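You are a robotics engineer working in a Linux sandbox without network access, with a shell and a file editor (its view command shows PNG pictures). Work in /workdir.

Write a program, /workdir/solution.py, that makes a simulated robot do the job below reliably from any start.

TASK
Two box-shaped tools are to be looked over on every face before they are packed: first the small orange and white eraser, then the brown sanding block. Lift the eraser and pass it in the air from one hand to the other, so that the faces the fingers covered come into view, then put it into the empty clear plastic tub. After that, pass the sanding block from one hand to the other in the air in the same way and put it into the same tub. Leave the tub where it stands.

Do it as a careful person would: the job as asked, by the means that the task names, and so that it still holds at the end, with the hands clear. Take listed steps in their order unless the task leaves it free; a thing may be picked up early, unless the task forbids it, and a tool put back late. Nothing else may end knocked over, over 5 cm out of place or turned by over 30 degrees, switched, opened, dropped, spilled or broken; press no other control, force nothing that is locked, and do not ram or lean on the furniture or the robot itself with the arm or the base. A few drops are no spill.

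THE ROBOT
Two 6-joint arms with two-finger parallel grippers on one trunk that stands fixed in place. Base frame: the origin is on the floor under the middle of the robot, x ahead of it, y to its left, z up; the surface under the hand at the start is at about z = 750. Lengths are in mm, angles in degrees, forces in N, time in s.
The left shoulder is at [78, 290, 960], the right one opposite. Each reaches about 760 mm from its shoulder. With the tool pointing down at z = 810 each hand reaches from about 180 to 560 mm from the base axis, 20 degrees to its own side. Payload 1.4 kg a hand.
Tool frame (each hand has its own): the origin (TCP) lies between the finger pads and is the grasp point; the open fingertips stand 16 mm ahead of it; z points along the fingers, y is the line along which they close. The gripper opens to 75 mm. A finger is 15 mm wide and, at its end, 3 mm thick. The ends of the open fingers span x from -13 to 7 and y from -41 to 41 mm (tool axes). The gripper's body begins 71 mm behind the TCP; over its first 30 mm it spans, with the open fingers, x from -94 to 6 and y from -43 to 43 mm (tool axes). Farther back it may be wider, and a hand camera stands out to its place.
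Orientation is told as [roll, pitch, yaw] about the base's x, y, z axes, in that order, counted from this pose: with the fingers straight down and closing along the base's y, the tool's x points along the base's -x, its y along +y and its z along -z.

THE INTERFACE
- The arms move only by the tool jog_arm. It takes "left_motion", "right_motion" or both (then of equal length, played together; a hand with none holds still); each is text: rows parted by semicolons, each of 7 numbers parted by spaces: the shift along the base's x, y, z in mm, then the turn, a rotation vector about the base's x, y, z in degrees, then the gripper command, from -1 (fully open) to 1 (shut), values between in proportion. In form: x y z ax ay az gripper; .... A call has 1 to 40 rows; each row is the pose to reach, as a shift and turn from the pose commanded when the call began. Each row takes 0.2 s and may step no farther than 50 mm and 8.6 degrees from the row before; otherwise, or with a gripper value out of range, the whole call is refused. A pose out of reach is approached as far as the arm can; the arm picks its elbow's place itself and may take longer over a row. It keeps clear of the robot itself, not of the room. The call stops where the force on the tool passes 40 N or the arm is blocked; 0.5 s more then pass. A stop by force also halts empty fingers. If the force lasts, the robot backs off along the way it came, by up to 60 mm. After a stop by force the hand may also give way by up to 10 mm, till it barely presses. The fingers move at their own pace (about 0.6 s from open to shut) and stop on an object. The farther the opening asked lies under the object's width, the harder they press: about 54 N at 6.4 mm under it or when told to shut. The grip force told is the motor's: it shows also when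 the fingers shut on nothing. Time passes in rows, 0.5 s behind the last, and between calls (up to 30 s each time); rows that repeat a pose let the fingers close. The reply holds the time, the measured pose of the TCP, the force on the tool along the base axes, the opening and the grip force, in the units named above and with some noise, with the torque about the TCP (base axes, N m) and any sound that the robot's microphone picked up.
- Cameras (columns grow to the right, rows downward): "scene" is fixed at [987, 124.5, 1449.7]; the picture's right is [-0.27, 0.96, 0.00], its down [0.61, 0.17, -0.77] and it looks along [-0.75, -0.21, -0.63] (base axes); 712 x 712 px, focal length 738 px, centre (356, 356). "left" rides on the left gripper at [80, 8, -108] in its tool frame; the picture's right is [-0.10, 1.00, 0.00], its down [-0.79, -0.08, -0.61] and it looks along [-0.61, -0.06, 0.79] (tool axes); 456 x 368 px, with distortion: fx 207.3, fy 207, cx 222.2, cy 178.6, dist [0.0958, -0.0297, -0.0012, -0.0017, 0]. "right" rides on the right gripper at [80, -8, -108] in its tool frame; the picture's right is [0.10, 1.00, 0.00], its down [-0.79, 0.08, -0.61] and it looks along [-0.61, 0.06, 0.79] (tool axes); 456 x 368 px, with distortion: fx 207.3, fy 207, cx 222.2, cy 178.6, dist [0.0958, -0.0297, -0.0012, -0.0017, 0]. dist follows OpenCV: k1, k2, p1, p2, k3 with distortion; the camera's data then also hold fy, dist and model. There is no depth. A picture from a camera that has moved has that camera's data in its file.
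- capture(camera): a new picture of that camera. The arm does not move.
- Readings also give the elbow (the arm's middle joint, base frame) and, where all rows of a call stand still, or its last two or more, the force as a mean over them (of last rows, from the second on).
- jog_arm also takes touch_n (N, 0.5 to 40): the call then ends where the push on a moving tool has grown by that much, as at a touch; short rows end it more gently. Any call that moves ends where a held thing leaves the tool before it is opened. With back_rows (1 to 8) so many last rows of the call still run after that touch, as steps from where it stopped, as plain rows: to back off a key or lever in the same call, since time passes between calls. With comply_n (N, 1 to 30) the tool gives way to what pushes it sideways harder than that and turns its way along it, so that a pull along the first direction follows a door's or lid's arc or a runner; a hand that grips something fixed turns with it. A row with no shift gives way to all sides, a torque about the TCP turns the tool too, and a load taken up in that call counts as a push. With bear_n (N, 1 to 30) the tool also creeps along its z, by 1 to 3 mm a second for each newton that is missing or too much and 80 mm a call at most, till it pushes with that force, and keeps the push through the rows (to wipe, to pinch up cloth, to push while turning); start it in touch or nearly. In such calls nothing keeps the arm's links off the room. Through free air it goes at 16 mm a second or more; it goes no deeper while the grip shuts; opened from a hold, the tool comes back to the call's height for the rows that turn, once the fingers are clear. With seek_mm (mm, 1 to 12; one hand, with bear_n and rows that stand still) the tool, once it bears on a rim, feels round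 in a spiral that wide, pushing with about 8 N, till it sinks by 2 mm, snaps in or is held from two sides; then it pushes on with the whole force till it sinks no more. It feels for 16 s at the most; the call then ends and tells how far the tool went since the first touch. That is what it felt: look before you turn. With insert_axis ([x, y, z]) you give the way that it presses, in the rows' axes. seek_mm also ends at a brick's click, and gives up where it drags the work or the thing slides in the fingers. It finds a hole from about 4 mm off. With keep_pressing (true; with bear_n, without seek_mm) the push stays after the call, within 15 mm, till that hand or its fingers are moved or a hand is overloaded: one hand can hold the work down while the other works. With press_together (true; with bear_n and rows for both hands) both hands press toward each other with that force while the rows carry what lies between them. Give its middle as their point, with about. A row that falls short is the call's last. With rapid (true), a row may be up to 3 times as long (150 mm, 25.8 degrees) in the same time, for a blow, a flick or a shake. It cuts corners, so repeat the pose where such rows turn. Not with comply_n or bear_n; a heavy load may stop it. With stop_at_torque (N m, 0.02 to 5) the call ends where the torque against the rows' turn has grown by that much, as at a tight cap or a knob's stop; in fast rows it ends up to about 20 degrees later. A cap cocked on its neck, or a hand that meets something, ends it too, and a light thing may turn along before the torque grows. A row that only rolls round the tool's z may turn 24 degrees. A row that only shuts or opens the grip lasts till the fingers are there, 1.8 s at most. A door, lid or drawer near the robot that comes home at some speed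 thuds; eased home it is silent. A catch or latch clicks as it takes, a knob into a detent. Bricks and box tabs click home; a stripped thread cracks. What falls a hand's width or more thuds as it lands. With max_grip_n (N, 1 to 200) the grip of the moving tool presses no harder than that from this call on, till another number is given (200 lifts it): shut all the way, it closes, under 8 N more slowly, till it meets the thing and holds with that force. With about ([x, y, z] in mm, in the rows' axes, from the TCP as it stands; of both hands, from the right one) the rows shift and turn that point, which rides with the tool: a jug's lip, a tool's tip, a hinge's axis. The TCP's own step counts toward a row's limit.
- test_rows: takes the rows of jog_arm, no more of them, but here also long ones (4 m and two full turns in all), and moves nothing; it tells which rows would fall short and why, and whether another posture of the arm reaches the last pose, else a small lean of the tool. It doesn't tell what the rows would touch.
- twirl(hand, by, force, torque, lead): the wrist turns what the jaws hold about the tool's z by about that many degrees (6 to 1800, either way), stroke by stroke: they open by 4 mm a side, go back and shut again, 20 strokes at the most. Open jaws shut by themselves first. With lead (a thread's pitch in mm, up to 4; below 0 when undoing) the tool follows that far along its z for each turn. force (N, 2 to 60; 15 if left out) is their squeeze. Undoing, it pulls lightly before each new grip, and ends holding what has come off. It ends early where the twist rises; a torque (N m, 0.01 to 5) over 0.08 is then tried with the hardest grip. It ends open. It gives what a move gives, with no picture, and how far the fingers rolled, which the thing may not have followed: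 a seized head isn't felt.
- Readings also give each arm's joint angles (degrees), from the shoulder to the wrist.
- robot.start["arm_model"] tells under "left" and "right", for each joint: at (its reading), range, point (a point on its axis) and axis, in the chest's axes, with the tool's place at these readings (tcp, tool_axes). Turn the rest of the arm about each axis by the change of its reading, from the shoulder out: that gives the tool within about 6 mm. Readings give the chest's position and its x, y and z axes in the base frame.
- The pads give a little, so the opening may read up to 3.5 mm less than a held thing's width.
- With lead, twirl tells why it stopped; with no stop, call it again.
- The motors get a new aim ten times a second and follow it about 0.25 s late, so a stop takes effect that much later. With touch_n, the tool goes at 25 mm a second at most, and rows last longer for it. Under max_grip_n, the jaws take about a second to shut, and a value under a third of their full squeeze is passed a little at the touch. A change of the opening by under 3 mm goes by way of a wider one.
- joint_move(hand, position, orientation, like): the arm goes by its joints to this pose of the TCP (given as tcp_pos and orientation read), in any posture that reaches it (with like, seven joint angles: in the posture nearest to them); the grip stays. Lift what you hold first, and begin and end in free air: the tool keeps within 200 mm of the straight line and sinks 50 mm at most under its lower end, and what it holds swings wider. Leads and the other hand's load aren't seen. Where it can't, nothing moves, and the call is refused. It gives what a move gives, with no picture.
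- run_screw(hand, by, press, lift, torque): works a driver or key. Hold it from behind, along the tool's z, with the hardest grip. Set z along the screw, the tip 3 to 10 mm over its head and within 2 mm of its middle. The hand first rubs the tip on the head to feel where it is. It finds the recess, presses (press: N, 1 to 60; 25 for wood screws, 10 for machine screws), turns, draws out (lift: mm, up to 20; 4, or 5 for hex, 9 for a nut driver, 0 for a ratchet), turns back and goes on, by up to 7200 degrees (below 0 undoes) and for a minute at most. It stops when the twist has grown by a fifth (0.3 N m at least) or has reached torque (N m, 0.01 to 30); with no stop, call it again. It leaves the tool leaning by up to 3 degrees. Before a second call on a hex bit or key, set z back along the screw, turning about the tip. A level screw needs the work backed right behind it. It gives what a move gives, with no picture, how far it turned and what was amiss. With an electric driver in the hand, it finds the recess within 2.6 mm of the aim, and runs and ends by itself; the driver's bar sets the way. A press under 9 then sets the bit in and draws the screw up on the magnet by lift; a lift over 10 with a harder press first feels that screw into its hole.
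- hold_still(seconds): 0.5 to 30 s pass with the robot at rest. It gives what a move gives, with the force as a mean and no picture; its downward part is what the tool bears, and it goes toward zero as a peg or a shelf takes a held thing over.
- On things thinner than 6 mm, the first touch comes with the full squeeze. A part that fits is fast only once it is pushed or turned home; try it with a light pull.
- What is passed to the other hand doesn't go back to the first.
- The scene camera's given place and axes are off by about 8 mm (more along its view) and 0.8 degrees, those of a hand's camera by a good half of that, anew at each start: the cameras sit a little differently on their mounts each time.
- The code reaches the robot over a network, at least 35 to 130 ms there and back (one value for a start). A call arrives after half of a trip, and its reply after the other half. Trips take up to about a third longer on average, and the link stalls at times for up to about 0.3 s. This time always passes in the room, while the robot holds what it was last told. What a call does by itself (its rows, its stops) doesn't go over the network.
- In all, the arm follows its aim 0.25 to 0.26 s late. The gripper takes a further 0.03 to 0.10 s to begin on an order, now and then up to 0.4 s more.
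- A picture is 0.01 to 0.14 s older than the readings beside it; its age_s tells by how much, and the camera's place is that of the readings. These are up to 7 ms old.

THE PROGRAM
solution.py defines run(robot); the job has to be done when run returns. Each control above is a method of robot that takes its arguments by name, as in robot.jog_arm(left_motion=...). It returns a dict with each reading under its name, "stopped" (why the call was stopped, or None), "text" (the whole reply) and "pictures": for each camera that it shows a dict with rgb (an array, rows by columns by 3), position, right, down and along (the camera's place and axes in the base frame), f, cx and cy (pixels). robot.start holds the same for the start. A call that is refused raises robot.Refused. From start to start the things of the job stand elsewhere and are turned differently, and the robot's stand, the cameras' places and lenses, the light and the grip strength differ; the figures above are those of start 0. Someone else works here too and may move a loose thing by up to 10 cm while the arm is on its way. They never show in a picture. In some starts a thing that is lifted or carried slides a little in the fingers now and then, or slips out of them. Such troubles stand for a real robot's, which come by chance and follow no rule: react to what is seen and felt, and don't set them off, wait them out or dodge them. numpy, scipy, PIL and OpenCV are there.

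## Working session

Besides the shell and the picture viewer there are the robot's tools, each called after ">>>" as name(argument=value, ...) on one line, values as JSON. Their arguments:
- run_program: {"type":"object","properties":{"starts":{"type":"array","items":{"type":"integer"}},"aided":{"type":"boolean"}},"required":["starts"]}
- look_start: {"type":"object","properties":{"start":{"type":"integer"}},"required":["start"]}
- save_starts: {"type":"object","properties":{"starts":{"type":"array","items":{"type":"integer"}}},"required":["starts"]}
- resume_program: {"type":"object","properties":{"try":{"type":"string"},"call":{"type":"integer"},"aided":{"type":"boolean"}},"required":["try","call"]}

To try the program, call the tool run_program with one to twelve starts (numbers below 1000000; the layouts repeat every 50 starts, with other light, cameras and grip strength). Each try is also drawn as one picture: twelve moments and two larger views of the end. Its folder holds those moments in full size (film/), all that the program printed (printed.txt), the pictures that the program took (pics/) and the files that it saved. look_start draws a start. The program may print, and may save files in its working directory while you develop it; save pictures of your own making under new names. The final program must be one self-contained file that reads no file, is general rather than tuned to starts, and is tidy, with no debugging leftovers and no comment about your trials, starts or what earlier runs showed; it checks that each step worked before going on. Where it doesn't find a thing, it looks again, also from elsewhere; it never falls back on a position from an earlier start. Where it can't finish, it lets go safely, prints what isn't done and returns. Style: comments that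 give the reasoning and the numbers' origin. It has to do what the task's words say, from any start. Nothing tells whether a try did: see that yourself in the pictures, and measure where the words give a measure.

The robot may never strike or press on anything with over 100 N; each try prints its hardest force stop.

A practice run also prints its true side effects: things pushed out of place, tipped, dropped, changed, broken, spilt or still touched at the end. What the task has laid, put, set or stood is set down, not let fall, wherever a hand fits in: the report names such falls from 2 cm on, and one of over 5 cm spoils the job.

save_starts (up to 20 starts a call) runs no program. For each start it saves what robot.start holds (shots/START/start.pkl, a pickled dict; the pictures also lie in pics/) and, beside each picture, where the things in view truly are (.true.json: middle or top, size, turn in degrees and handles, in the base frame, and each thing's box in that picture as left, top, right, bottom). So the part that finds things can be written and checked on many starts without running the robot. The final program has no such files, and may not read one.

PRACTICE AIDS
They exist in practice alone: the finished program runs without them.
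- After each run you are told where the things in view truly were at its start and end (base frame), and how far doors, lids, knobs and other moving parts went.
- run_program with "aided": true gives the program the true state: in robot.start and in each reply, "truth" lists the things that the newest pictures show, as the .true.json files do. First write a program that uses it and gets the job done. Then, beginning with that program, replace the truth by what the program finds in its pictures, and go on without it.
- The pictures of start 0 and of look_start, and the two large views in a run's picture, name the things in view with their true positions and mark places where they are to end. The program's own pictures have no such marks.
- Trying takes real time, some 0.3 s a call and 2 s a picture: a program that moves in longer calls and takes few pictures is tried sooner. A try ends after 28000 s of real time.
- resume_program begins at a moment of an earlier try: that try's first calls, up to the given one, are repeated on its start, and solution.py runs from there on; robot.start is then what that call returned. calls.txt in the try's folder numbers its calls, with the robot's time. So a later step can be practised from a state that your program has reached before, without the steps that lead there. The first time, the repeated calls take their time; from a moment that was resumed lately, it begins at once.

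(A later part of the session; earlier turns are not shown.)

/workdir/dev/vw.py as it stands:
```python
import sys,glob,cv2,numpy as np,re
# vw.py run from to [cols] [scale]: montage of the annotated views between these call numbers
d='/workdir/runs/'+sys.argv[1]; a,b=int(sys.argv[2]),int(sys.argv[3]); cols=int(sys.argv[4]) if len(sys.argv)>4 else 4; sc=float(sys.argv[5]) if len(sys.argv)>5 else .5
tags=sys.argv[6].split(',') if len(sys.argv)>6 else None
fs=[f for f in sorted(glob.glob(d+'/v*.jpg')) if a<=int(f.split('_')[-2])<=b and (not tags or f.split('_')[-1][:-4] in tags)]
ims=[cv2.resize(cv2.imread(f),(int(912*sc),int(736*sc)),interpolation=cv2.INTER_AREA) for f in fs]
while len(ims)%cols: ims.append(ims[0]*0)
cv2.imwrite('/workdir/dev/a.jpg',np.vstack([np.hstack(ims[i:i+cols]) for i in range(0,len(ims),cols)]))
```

View /workdir/dev/a.jpg

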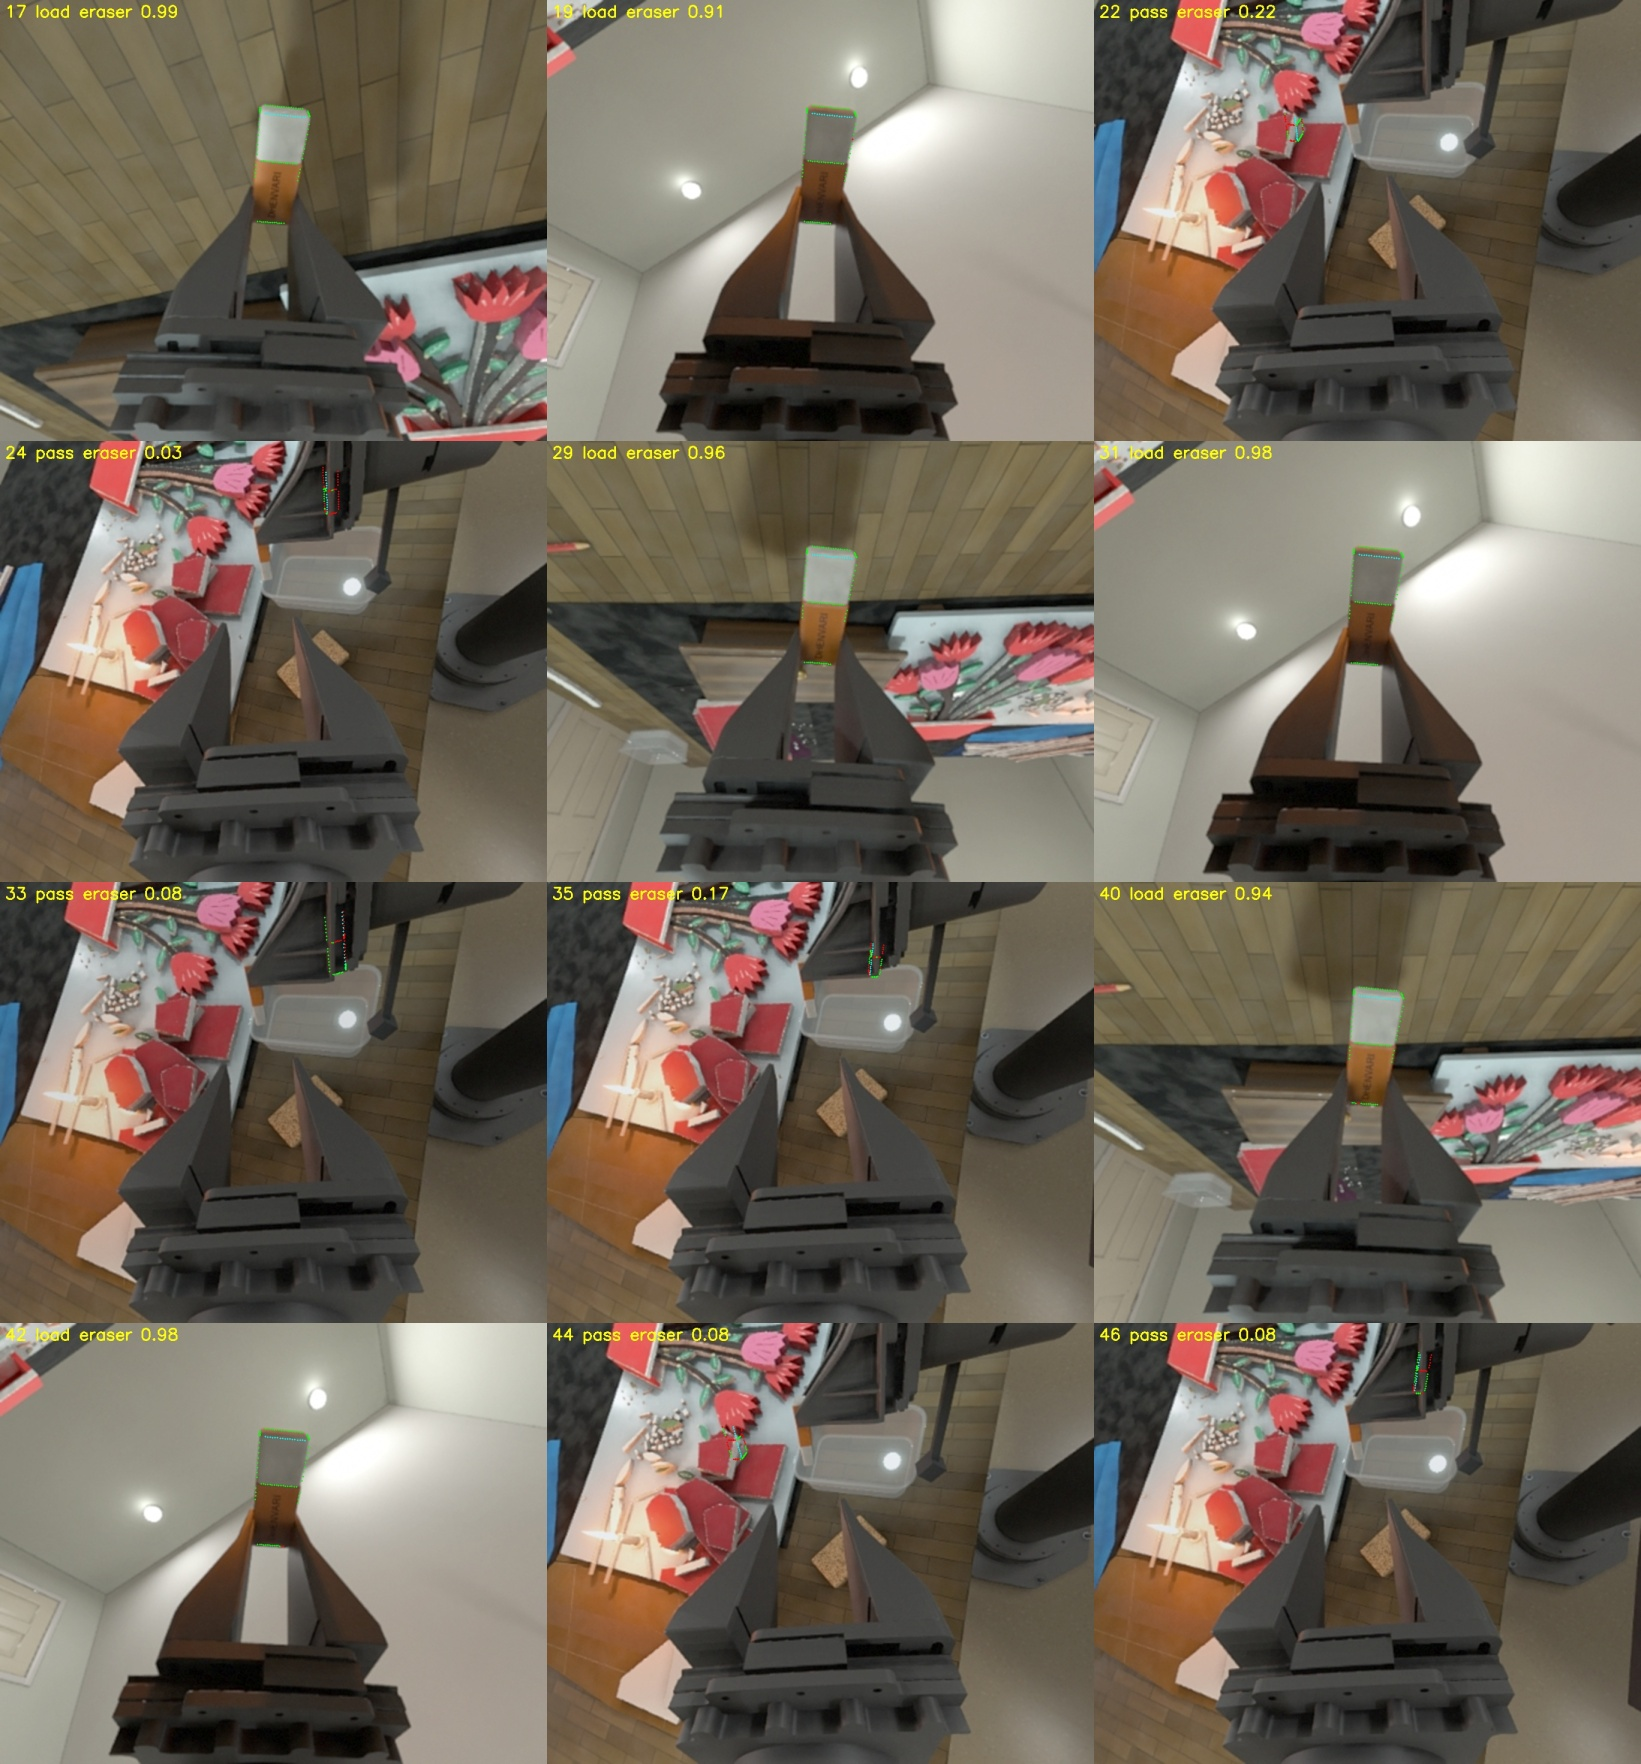

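```bash
cd /workdir/dev; cat t_offer.py; cat logs.py; cat lib.py | head -40; cat sub.py
```

```text
exec(open('/workdir/dev/logs.py').read())
import time
np.set_printoptions(precision=0,suppress=True,linewidth=200)
rng=np.random.default_rng(0)
for run in sorted(sum((glob.glob('/workdir/runs/'+a) for a in sys.argv[1:]),[])):
    try: log,fits=load(run.split('/')[-1])
    except Exception as e: continue
    for f in fits:
        if f[1]!='pass' or len(f)<10 or f[9] is None: continue
        n=f[0]; r=log[n][2]; t=[t for t in r.get('truth',[]) if f[2] in t['name']]
        c=np.array(t[0]['centre']) if t else f[3][:3,3]
        v=view_of(log,f); v.aloft=True; box=MODELS[f[2]]; t0=time.time()
        q0,ref=find_offered(v,box,f[9],f[5]); out=[]
        sg=SIDE[OTHER[log[n][1]['camera']]]
        for k in (-60,-30,30,60):
            g=pose(f[9][:3,:3],ref[:3,3]+k*np.array([.6,.2*sg,-.77])+rng.normal(0,8,3))
            q,at=find_offered(v,box,g,f[5]); out.append('%.2f/%.0f'%(q,np.linalg.norm(at[:3,3]-ref[:3,3])))
        print(run[-11:],n,f[2][:6],'was %.2f now %.2f'%(f[4],q0),'seen-true',ref[:3,3]-c,'turn',difference(f[9],ref)[1]/DEG,*out,'%.1fs'%((time.time()-t0)/5),flush=True)
exec(open('/workdir/dev/lib.py').read().replace("exec(compile(open(f).read(),f,'exec'))","exec(compile(''.join(l if not l.rstrip().endswith('#dev') else '\\n' for l in open(f)),f,'exec'))"))
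def load(run):
    d=glob.glob('/workdir/runs/%s'%run)[0]
    return pickle.load(open(d+'/log.pkl','rb')), pickle.load(open(d+'/fits.pkl','rb'))
def view_of(log,fit):
    n,tag,name,at,q,front,cam,pivot,hidden=fit[:9]
    pic=list(log[n][2]['pictures'].values())[0] if 'camera' not in log[n][1] else log[n][2]['pictures'][log[n][1]['camera']]
    v=View(pic,cam); v.pivot=pivot; v.hidden=np.unpackbits(hidden)[:v.hidden.size].reshape(v.hidden.shape); v.picture=pic
    return v
MODELS={m.name:m for m in (TUB,ERASER,BLOCK)}
import sys,pickle,json,glob,time,numpy as np,cv2
np.set_printoptions(precision=1,suppress=True,linewidth=200)
for f in sorted(glob.glob('/workdir/src/[a-y]_*.py')): exec(compile(open(f).read(),f,'exec'))
def campose(p): return pose(Rotation.from_matrix(np.c_[p['right'],p['down'],p['along']]).as_matrix(),p['position'])
def start(s): return pickle.load(open(f'/workdir/shots/{s}/start.pkl','rb'))
def truth(s): return {x['name']:x for x in json.load(open(f'/workdir/shots/{s}/pics/000_scene.true.json'))['things']}
def yaw(p): return np.degrees(np.arctan2(p[1,0],p[0,0]))
def draw(pic,view,items,sc=2,crop=None):
    im=cv2.resize((255*(pic['rgb'][...,::-1]/255.)**0.75).astype(np.uint8),None,fx=sc,fy=sc,interpolation=cv2.INTER_CUBIC)
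    for model,at,fr in items:
        if at is None: continue
        t=Traced(view,model,at,fr)
        if not len(t.points): continue
        o,s,_=t.edges(view,1.5)
        for p,k,st in zip(t.pixels,t.kind,s): cv2.circle(im,tuple(np.rint((p+.5)*sc-.5).astype(int)),1,(255,255,0) if k==CREASE else (0,255,0) if st>.5 else (0,0,255),-1)
    return im
def tile(ims,cols,out='/workdir/dev/a.jpg'):
    ims=list(ims)
    while len(ims)%cols: ims.append(ims[0]*0)
    cv2.imwrite(out,np.vstack([np.hstack(ims[i:i+cols]) for i in range(0,len(ims),cols)]))
def ori(o): return Rotation.from_euler('xyz',o,degrees=True).as_matrix()@DOWN
def toolpose(st,h): return pose(ori(st[h+'_orientation']),st[h+'_tcp_pos'])
def given(st,h): return inverse(toolpose(st,h))@campose(st['pictures'][h])
def scatter(x,y,title,w=330,h=330):
    im=np.full((h,w,3),255,np.uint8); x=np.array(x,float);y=np.array(y,float)
    x0,x1,y0,y1=x.min(),x.max(),y.min(),y.max(); f=lambda a,b:(int(30+(a-x0)/(x1-x0+1e-9)*(w-45)),int(h-25-(b-y0)/(y1-y0+1e-9)*(h-55)))
    cv2.line(im,f(0,y0),f(0,y1),(200,200,200)); cv2.line(im,f(x0,0),f(x1,0),(200,200,200))
    for a,b in zip(x,y): cv2.circle(im,f(a,b),3,(180,0,0),-1)
    for t,p in ((title,(60,14)),('%.2f'%y1,(0,30)),('%.2f'%y0,(0,h-25)),('%.1f'%x0,(25,h-5)),('%.1f'%x1,(w-40,h-5))): cv2.putText(im,t,p,0,0.45,(0,0,0))
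    return cv2.rectangle(im,(0,0),(w-1,h-1),(0,0,0))
def sub(p,*pairs):
    s=open('/workdir/src/'+p).read()
    for a,b in pairs:
        assert s.count(a)==1,(p,a,s.count(a))
        s=s.replace(a,b)
    open('/workdir/src/'+p,'w').write(s)
def between(p,a,b,new):
    s=open('/workdir/src/'+p).read()
    assert s.count(a)==1,(p,a,s.count(a))
    i=s.index(a); j=s.index(b,i)
    open('/workdir/src/'+p,'w').write(s[:i]+new+s[j:])
```

```bash
cd /workdir/dev; python3 vw.py 017_start7 41 93 4 0.5 load,tub,watch
```

```text
(no output)
```

View /workdir/dev/a.jpg

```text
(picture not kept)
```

```bash
cd /workdir; grep -v '    go' runs/017_start10/notes.txt | grep -v 'travel off\|survey\|board' | cut -c1-200 | sed -n 14,100p
```

```text
[21] pass 120.00 1.00 [-3.7  6.1 18.3] [-1.4 -1.8  1.3]
[23] pass 75.00 1.00 [-0.5 -2.1 -5.6] [-0.4 -1.  -0.1]
[25] watch eraser 0.99 [-1.   0.2 -3.6] [ 0.3 -0.1  1.2]
[25]   steer [-1.2 -0.3 -5.2] [ 0.8 -0.3  1. ]
[27] watch eraser 0.97 [ 0.6 -0.2 -1.4] [ 0.7 -0.2 -0.4]
[27]   steer [ 0.8 -0.7  0. ] [ 0.7 -0.2 -0.5]
[29] watch eraser 0.83 [-1.   0.6 -1.4] [-0.2  0.3  0.1]
[29]   steer [ 0.6  1.  -0.8] [-0.4  0.   0.4]
[31] closed left 10.70 [14.1 -0.   7. ]
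[36] load left 0.98 [14.2  0.   7.5] [-0.   7.2 -0. ] op 10.70
[36] placing 115.70 10.82 11.82 [-35.  -22.8] [178.    0.6 -19.1 -26. ] 0.87 floor 4.00
[38] load left 0.87 [10.3 -0.  15.3] [-0.  -1.5 -0. ] op 10.30
[38] TROUBLE the eraser has shifted in the left hand
[40] load left 0.87 [10.3 -0.  15.3] [-0.  -1.5 -0. ] op 10.30
[40] placing 130.63 10.49 11.93 [-16.3 -25.4] [177.9 -12.2 -21.  -26. ] 0.66 floor 4.00
[42] load left 0.86 [10.3 -0.  15.3] [-0.  -1.5 -0. ] op 10.30
[42] tub 0.89 [-26.3  -6.2   2.2] [-2.1  2.6  0.9]
[42] placing 64.26 13.53 11.51 [-39.5 -26.9] [ -7.  -17.9   1.3  25.3] 0.88 floor 4.00
[47] load left 1.00 [10.5 -0.  15.1] [ 0.  -1.2 -0. ] op 10.30
[47] watch tub 0.85 [-3.2  4.1  8.5] [-0.2  3.5  0.3]
[47]   steer [3.  2.9 8.4] [0.  3.4 0.3]
[51] load left 1.00 [10.7 -0.  14.9] [-0. -1. -0.] op 10.30
[51] watch tub 0.75 [-2.6  1.5  3.7] [ 0.8  2.5 -0.2]
[51]   steer [ 4.8 -0.7  8.3] [ 0.8  2.  -0.3]
[54] load left 1.00 [10.8 -0.  14.8] [ 0. -1. -0.] op 10.30
[54] watch tub 0.51 [-2.5  0.9  3.2] [ 0.9  2.5 -0.2]
[54] TROUBLE the tub is not where the left hand last saw it
[59] load left 1.00 [11.7 -0.  13.6] [-0.  0. -0.] op 10.30
[59] placing 127.75 10.57 11.92 [-19.5 -25.4] [178.  -17.5 -21.4 -26. ] 0.79 floor 4.00
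[61] load left 0.84 [11.7 -0.  13.6] [-0.  0. -0.] op 10.30
[61] tub 0.92 [-25.6  -5.1   2.6] [-2.5  2.6  1. ]
[61] placing 73.28 13.29 10.98 [-19.5 -26.2] [173.2 -13.8 -11.2 -25.4] 0.91 floor 4.00
[64] load left 0.85 [11.7 -0.  13.6] [-0.  0. -0.] op 10.30
[64] watch tub 0.91 [ 0.   0.7 -1.3] [ 0.2 -0.1  0.3]
[64]   steer [-0.1 -1.2 -0.8] [ 0.1 -0.4  0.5]
[67] load left 0.87 [11.7 -0.  13.6] [-0.  0. -0.] op 10.30
[67] watch tub 1.00 [1.4 0.9 0.5] [-0.4 -0.9 -0.3]
[67]   steer [-3.3 -0.5  1.7] [-0.4 -0.6 -0.3]
[74] after 0.96 0.80 [-16.3 -23.3  17.8] [-19.5 -26.2  21.8] 1
[76] grasps [('left', np.float64(3.9), 25, 79), ('right', np.float64(7175.4), -69, 165)]
[79] hover 0.93 [-18.4  -1.9  -1.2] [-1.5  0.8  2. ]
[79] grasp left 2.80 26.93 78.37 [-12.9  -0.3] [1. 0.]
[83] watch sanding block 0.97 [-1.3  5.5  1.2] [-0.7 -1.3  0.3]
[83]   steer [-3.2  2.3  1.7] [-0.7 -1.3  0.1]
[85] watch sanding block 0.96 [ 0.4 -0.3 -0. ] [-0.1  0.1 -0.1]
[85]   steer [ 0.1  0.9 -0.2] [-0.1  0.4 -0.1]
[89] watch sanding block 0.85 [-0.4 -0.7  0. ] [-0.2 -0.1 -0.4]
[89]   steer [-0.4 -0.8 -0.8] [-0.1 -0.2 -0.4]
[90] closed left 61.30 [27.2 -0.   1.2]
[92] TROUBLE the left hand was stopped: stopped in row 8 (left hand): the held thing left the tool; the commanded pose is now the measured one
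[97] grasps [('left', np.float64(3.1), 27, 85), ('right', np.float64(7072.9), -69, 174)]
[100] hover 1.00 [-19.8  -1.4  -0.7] [-1.7 -0.9  2.2]
[100] grasp left 1.69 26.94 75.00 [-9.7 -0.2] [1. 0.]
[104] watch sanding block 0.97 [-0.1  4.2  0.5] [-0.5  0.4  0.2]
[104]   steer [1.7 1.3 2.2] [-0.3  0.2 -0.2]
[108] watch sanding block 0.98 [-0.2 -1.2 -0.4] [ 0.3  0.  -0.2]
[108]   steer [ 0.2 -0.3 -0.6] [ 0.1 -0.2  0.1]
[110] watch sanding block 0.91 [-0.4  1.1 -0.1] [-0.3  0.  -0.3]
[110]   steer [ 1.1 -0.9  1. ] [-0.2 -0.1 -0.4]
[111] closed left 61.10 [25.2 -0.   0.9]
[114] passing 64.31 14.78 13.35 [-15.    4.1  41.7   0.3  -0.2  -0.3] pitch -25.28 [39.1 -0.  -6.9]
[119] pass 120.00 1.00 [-2.8 10.4 -4.4] [ 1.7 -2.7  1.9]
[121] pass 75.00 1.00 [-2.3 -2.4 -0.3] [ 0.4 -1.4  3.3]
[125] watch sanding block 0.98 [ 0.2 -0.9 -0.8] [ 0.4 -0.  -0.7]
[125]   steer [-1.2 -1.1 -1.7] [ 0.6  0.1 -0.6]
[128] watch sanding block 0.75 [-1.2 -3.6  1.1] [ 1.6 -1.1  0.5]
[128]   steer [-0.3 -3.2  1.5] [ 1.6 -1.6  0.7]
[132] closed right 29.10 [38.9 -0.  -6.5]
[137] load right 0.80 [38.9 -0.  -6.5] [-0.  25.4 -0. ] op 29.00
[137] placing 11.15 17.19 11.92 [-7.5 14.9] [-15.9 -15.7  -7.5   4.8] 0.50 floor 4.00
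[139] tub 0.58 [ -5.5 583.9   4.9] [  0.3   0.6 -62.8]
[139] TROUBLE the tub is not where it was seen
[143] placing 11.10 16.47 11.76 [-7.7 14.8] [-16.  -13.9  -6.9   5.3] 0.50 floor 4.00
[145] load right 0.73 [34.9  0.   2.4] [-0.  17.2 -0. ] op 29.00
[145] TROUBLE the sanding block has shifted in the right hand
[147] placing 22.04 14.06 11.74 [-10.6  16.2] [-13.6  -6.9 -10.8   7.7] 0.59 floor 4.00
[148] tub 0.69 [-14.    0.6   0.8] [ 0.1 -1.8  4. ]
[148] TROUBLE the tub is not where it was seen
[152] load right 0.88 [30.8  0.   3.3] [-0.  12.1 -0. ] op 29.00
[152] placing 32.16 14.06 11.43 [-14.5  15.2] [-12.9  15.3 -13.8   9.2] 0.63 floor 4.00
[154] tub 0.87 [-16.7   1.7   0.6] [ 0.1 -1.4  3.9]
[154] placing 19.07 14.09 11.71 [-12.2  13.7] [-11.7  11.   -9.2   8.3] 0.71 floor 4.00
[159] watch tub 0.93 [-0.7 -1.   0.1] [0.  0.3 0.1]
[159]   steer [  0.7  -2.3 -10.8] [-0.7  1.1  0.1]
[163] watch tub 1.00 [ 1.9 -1.6  0.7] [-0.  -0.  -0.3]
[163]   steer [ 0.2 -1.8  4. ] [-0.2 -0.1 -0.1]
[167] watch tub 1.00 [-1.7  2.6 -0.7] [0.1 0.2 0.3]
```

```bash
cd /workdir/dev; python3 vw.py 017_start10 38 100 5 0.4 load,tub,watch,same,after
```

```text
(no output)
```

View /workdir/dev/a.jpg

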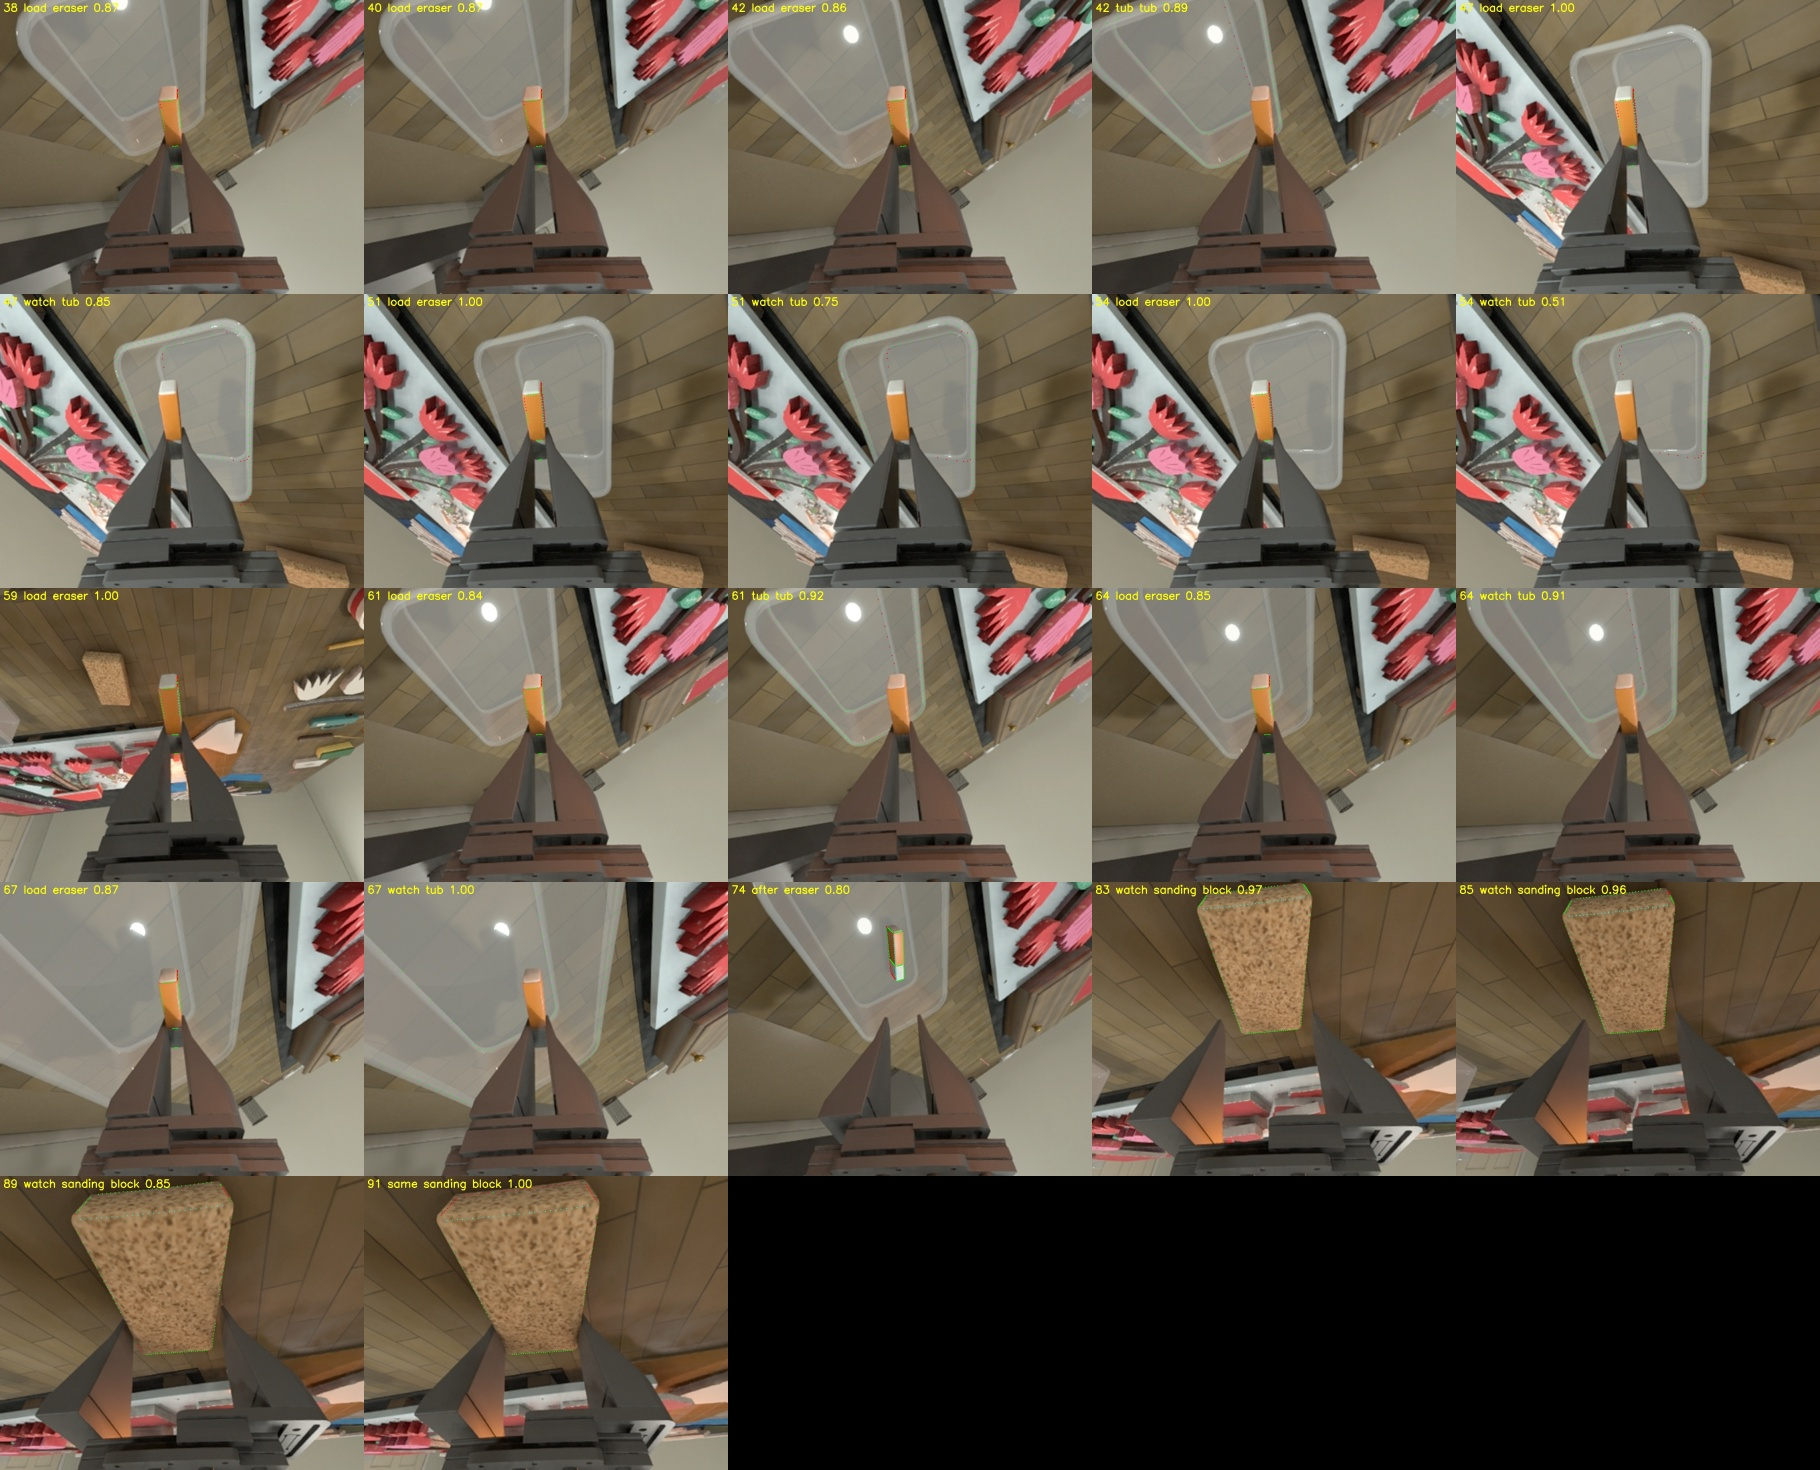

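```bash
cd /workdir/dev; python3 vw.py 017_start10 132 178 4 0.5 load,tub,watch,after; cp a.jpg b.jpg; cd ..;  grep -v '    go' runs/017_start6/notes.txt | grep -v 'travel off\|board\|watch\|steer' | cut -c1-200;  echo; grep -v '    go' runs/017_start25/notes.txt | grep -v 'travel off\|board\|watch\|steer' | cut -c1-200
```

```text
[0] left mount 0.90
[0] right mount 0.82
[3] survey tub 0.93 (array([458.7, -85.3, 750. ]), 2)
[3] survey sanding block 1.00 (array([389.8, 207.3, 765. ]), 2)
[3] survey eraser 0.92 (array([ 556.6, -232.1,  756. ]), 2)
[3] grasps [('left', np.float64(7681.4), -72, 17), ('right', np.float64(44.8), 34, 12)]
[6] hover 0.99 [-11.9  14.6   1. ] [-3.5 -0.5  1.3]
[6] neartub 0.89 [-2.2 -5.1  5. ]
[6] grasp right 49.21 46.46 11.86 [-23.5   1.3] [ 1. 31.]
[22] closed right 20.70 [-7.7  0.  16.6]
[25] load right 1.00 [-8.4 -0.  16.4] [ 0.  22.9 -0. ] op 20.70
[25] passing 127.81 7.98 -12.44 [24.8 53.5 47.5  0.2 -0.3  0.2] pitch -19.90 [21.3  0.   8. ]
[25] aside 0.76 58.36 51.05 [ -1.7 -43.2] [ 5.8  4.7  0.  -0.1]
[29] TROUBLE the eraser could not be passed as it was held
[30] grasps [('left', np.float64(4363.1), -51, 38), ('right', np.float64(0.8), 27, 41)]
[33] hover 1.00 [ 6.9 -0.5  6.8] [-1.   4.4  2. ]
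[33] grasp right 2.38 25.90 21.82 [-11.4   0. ] [1. 0.]
[45] closed right 20.90 [21. -0.  7.]
[48] load right 0.82 [21. -0.  7.] [ 0.  10.8  0. ] op 20.90
[48] passing 80.98 12.10 9.71 [ -9.9 -10.   43.3  -0.2  -0.2   0.3] pitch -19.90 [23.3  0.   1.6]
[50] load right 1.00 [18.6 -0.  11.9] [-0.   8.8 -0. ] op 20.90
[50] TROUBLE the eraser has shifted in the right hand
[52] passing 75.24 13.08 9.86 [-9.5  1.5 43.7 -0.2 -0.2  0.3] pitch -19.90 [23.3  0.   1.6]
[57] pass 120.00 0.91 [-11.4   2.3  -3.7] [  8.7 -10.2   2. ]
[59] pass 75.00 0.91 [-2.5 -1.3 17.4] [  4.1 -10.2  -2.4]
[69] closed left 11.40 [23.   0.   2.6]
[74] load left 0.94 [21.7  0.   3.2] [ 0.  19.9 -0. ] op 10.70
[74] placing 10.78 22.45 11.52 [ 38.9 -22.9] [-170.    16.6   -5.3   -7.7] 0.35 floor 4.00
[76] load left 0.56 [21.7  0.   3.2] [ 0.  19.9 -0. ] op 10.70
[76] tub 0.94 [ -1.2 -23.2  20.8] [-4.7 -6.1 -0.9]
[76] placing 8.28 31.00 11.35 [ 40.  -22.7] [-170.3   11.9   -2.8   -8. ] 0.42 floor 4.00
[79] load left 0.63 [ 20.2   0.  -19.2] [  -0. -115.    0.] op 10.70
[79] TROUBLE the eraser has shifted in the left hand
[82] load left 0.69 [ 16.8   0.  -27.4] [  -0.  -101.6    0. ] op 10.70
[82] placing 973.49 6.96 4.44 [-3.  11.7] [-32.3  -2.  -20.6  -6.3] 0.00 floor 4.00
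[85] load left 0.89 [23.1 -0.   9.9] [-0.  29.8 -0. ] op 10.70
[85] TROUBLE the eraser has shifted in the left hand
[87] load left 1.00 [23.  -0.   9.9] [-0.  29.4 -0. ] op 10.70
[87] placing 4.81 27.44 11.69 [ 36.1 -24.5] [-170.7   -2.9    1.4   -7.5] 0.37 floor 4.00
[90] load left 0.74 [23.  -0.   9.9] [-0.  29.4 -0. ] op 10.70
[90] tub 0.90 [-4.7 -2.8 21.6] [-4.3 -6.6 -4.5]
[90] placing 4.42 41.15 11.70 [ 39.1 -24. ] [-170.7    3.6    1.3   -7.1] 0.31 floor 4.00
[95] load left 0.66 [23.  -0.   9.9] [-0.  29.4 -0. ] op 10.70
[99] load left 0.69 [23.  -0.   9.9] [-0.  29.4 -0. ] op 10.70
[103] load left 0.43 [23.  -0.   9.9] [-0.  29.4 -0. ] op 10.70
[108] after 1.00 0.95 [ 45.3 -22.5  16. ] [ 39.1 -24.   16.4] 1
[110] survey tub 0.94 (array([459.7, -69.3, 750. ]), 2)
[110] survey sanding block 1.00 (array([389.8, 207.3, 765. ]), 2)
[110] grasps [('left', np.float64(0.1), 29, 92), ('right', np.float64(59.3), 10, 140)]
[113] hover 1.00 [ 3.3  1.1 -1.8] [-0.1 -8.1 -1.3]
[113] grasp left 0.05 36.40 89.25 [0.5 0. ] [1. 0.]
[115] TROUBLE the sanding block is not where the left hand last saw it
[119] survey tub 0.94 (array([459.7, -69.3, 750. ]), 2)
[119] survey sanding block 1.00 (array([367. , 112.4, 765. ]), 2)
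[119] grasps [('left', np.float64(0.2), 29, 12), ('right', np.float64(8.6), 22, 17)]
[121] hover 1.00 [ -0.4 -10.2  -0. ] [-2.  -6.8 -1.1]
[121] neartub 0.99 [-2.2  4.   6.7]
[121] grasp left 1.19 44.61 11.98 [-6.9  1.6] [1. 0.]
[132] closed left 61.10 [26.4 -0.   5.5]
[135] passing 56.71 14.95 24.87 [  8.2 -15.2  32.   -0.1  -0.2  -0.3] pitch 2.13 [18.  -0.   9.9]
[140] pass 120.00 1.00 [ 34.   15.6 -53.4] [7.4 3.3 4.4]
[142] pass 75.00 1.00 [ 2.2  0.2 -1.1] [3.4 3.9 1. ]
[148] closed right 29.00 [18.4  0.   8.4]
[153] placing 1.68 22.70 11.99 [ 2.5 12.7] [-165.1   16.6   -0.3   -3.1] 0.98 floor 4.00
[155] tub 0.95 [-15.5  16.4  -0.7] [-0.7  1.5  2.9]
[155] placing 2.42 21.43 11.92 [ 2.3 12. ] [-166.5   -6.    -0.5   -3.8] 0.94 floor 4.00
[164] after 0.93 1.00 [ 2.9 12.5 31.6] [ 2.3 12.  36.4] 1

[0] left mount 0.86
[0] right mount 0.93
[3] survey tub 0.98 (array([589.9,  53.2, 750. ]), 2)
[3] survey sanding block 1.00 (array([535.8, 342.5, 765. ]), 2)
[3] survey eraser 0.92 (array([ 537.6, -156.7,  756. ]), 2)
[3] grasps [('left', np.float64(1730.0), -26, 77), ('right', np.float64(4.7), 24, 71)]
[6] hover 0.99 [-8.4 -5.9 -2.1] [-3.8  0.3  1.8]
[6] grasp right 4.30 26.14 70.74 [-15.8  -0.5] [1. 0.]
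[16] closed right 21.30 [20.5 -0.   5.9]
[19] load right 1.00 [21.1 -0.   6.2] [ 0. 16.  0.] op 21.30
[19] passing 96.19 10.50 9.92 [-7.  14.8 48.3 -0.1 -0.3  0.3] pitch -14.54 [23.   0.   3.6]
[21] load right 1.00 [20.5 -0.   7.9] [-0.  16.1 -0. ] op 21.30
[24] pass 120.00 0.96 [-11.8   2.5  16.2] [-1.3 -7.7 -3.7]
[26] pass 75.00 0.98 [  4.5 -12.5 -21.6] [ 5.9 -2.7 -6.7]
[37] closed left 11.80 [23.4  0.   3.3]
[42] load left 1.00 [23.7  0.   1.6] [-0.  16.5 -0. ] op 10.40
[42] placing 77.21 13.07 7.82 [40.6 20.9] [166.2   6.9 -14.7  -0.5] 0.34 floor 4.00
[44] load left 0.94 [23.5  0.   2.2] [-0.  16.6 -0. ] op 10.40
[44] tub 0.76 [  8.4 -20.6  10.5] [-1.6 -5.3 -3.7]
[44] placing 54.49 13.32 9.55 [42.1 20. ] [167.6   2.8 -13.5   1.1] 0.32 floor 4.00
[49] load left 0.93 [23.3  0.   2.3] [-0.  16.3 -0. ] op 10.40
[53] load left 1.00 [23.1 -0.   3.1] [-0.  16.2 -0. ] op 10.30
[59] after 0.86 0.96 [47.5 18.1 17.3] [42.1 20.  22. ] 1
[61] survey tub 0.98 (array([589.9,  53.1, 750. ]), 2)
[61] survey sanding block 1.00 (array([535.8, 342.5, 765. ]), 2)
[61] grasps [('left', np.float64(3.4), 26, 70), ('right', np.float64(3944.1), -47, 97)]
[64] hover 0.99 [-4.8 -6.5  2.8] [-2.  -1.2 -5. ]
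[64] grasp left 2.68 26.58 61.57 [-12.1   1. ] [1. 0.]
[73] closed left 61.40 [27.3  0.   1.2]
[76] passing 71.08 13.96 12.79 [-18.5  -4.4  43.4   0.3  -0.2  -0.3] pitch -23.59 [36.6 -0.  -4.5]
[81] pass 120.00 0.98 [  8.6   2.7 -11.9] [-2.7  3.9  0.7]
[83] pass 75.00 1.00 [-1.2 -1.1 -2.9] [-2.8  4.2  0.8]
[89] closed right 29.30 [35.3  0.  -6.7]
[94] placing 68.63 12.97 10.43 [-10.7   1.1] [-29.1   0.5 -14.6  22.9] 0.50 floor 4.00
[96] tub 0.75 [138.3  55.7  -0.8] [ -2.4  -1.2 -31.1]
[96] placing 4221.49 -47.52 2.31 [-54.9   7.2] [-102.9    4.3  -26.   -26. ] 0.62 floor 30.18
[96] aside 0.00 53.04 129.43 [0.8 0. ] [ 9.  21.6  0.   0. ]
[100] TROUBLE the sanding block did not fit into the tub as it was held
[101] grasps [('left', np.float64(503.4), -7, 194), ('right', np.float64(2.1), 26, 122)]
[104] hover 1.00 [ 2.1  4.  -2.7] [0.5 0.8 0.4]
[104] grasp right 2.33 25.50 122.51 [-11.1  -0. ] [1. 0.]
[116] closed right 29.40 [28.2 -0.  16.1]
[119] placing 73.87 13.42 11.10 [-15.2   4.5] [-21.6  -1.5 -14.9  25.8] 0.49 floor 4.00
[121] tub 0.95 [-6.3 -2.7  0.7] [1.8 0.4 2. ]
[121] placing 60.36 13.64 11.36 [-14.7   5.5] [-21.5  12.9 -12.5  24.1] 0.56 floor 4.00
[143] after 0.79 0.48 [-1.4 -2.5 39.7] [-14.7   5.5  48.6] 2
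[143] TROUBLE the sanding block is not seen where it was set down
[146] survey tub 0.98 (array([589.7,  52.7, 750. ]), 2)
[146] survey sanding block 0.91 (array([598.5,  47.3, 781. ]), 1)
[146] grasps [('left', np.float64(31.1), 15, 16), ('right', np.float64(423.8), -1, 6)]
```

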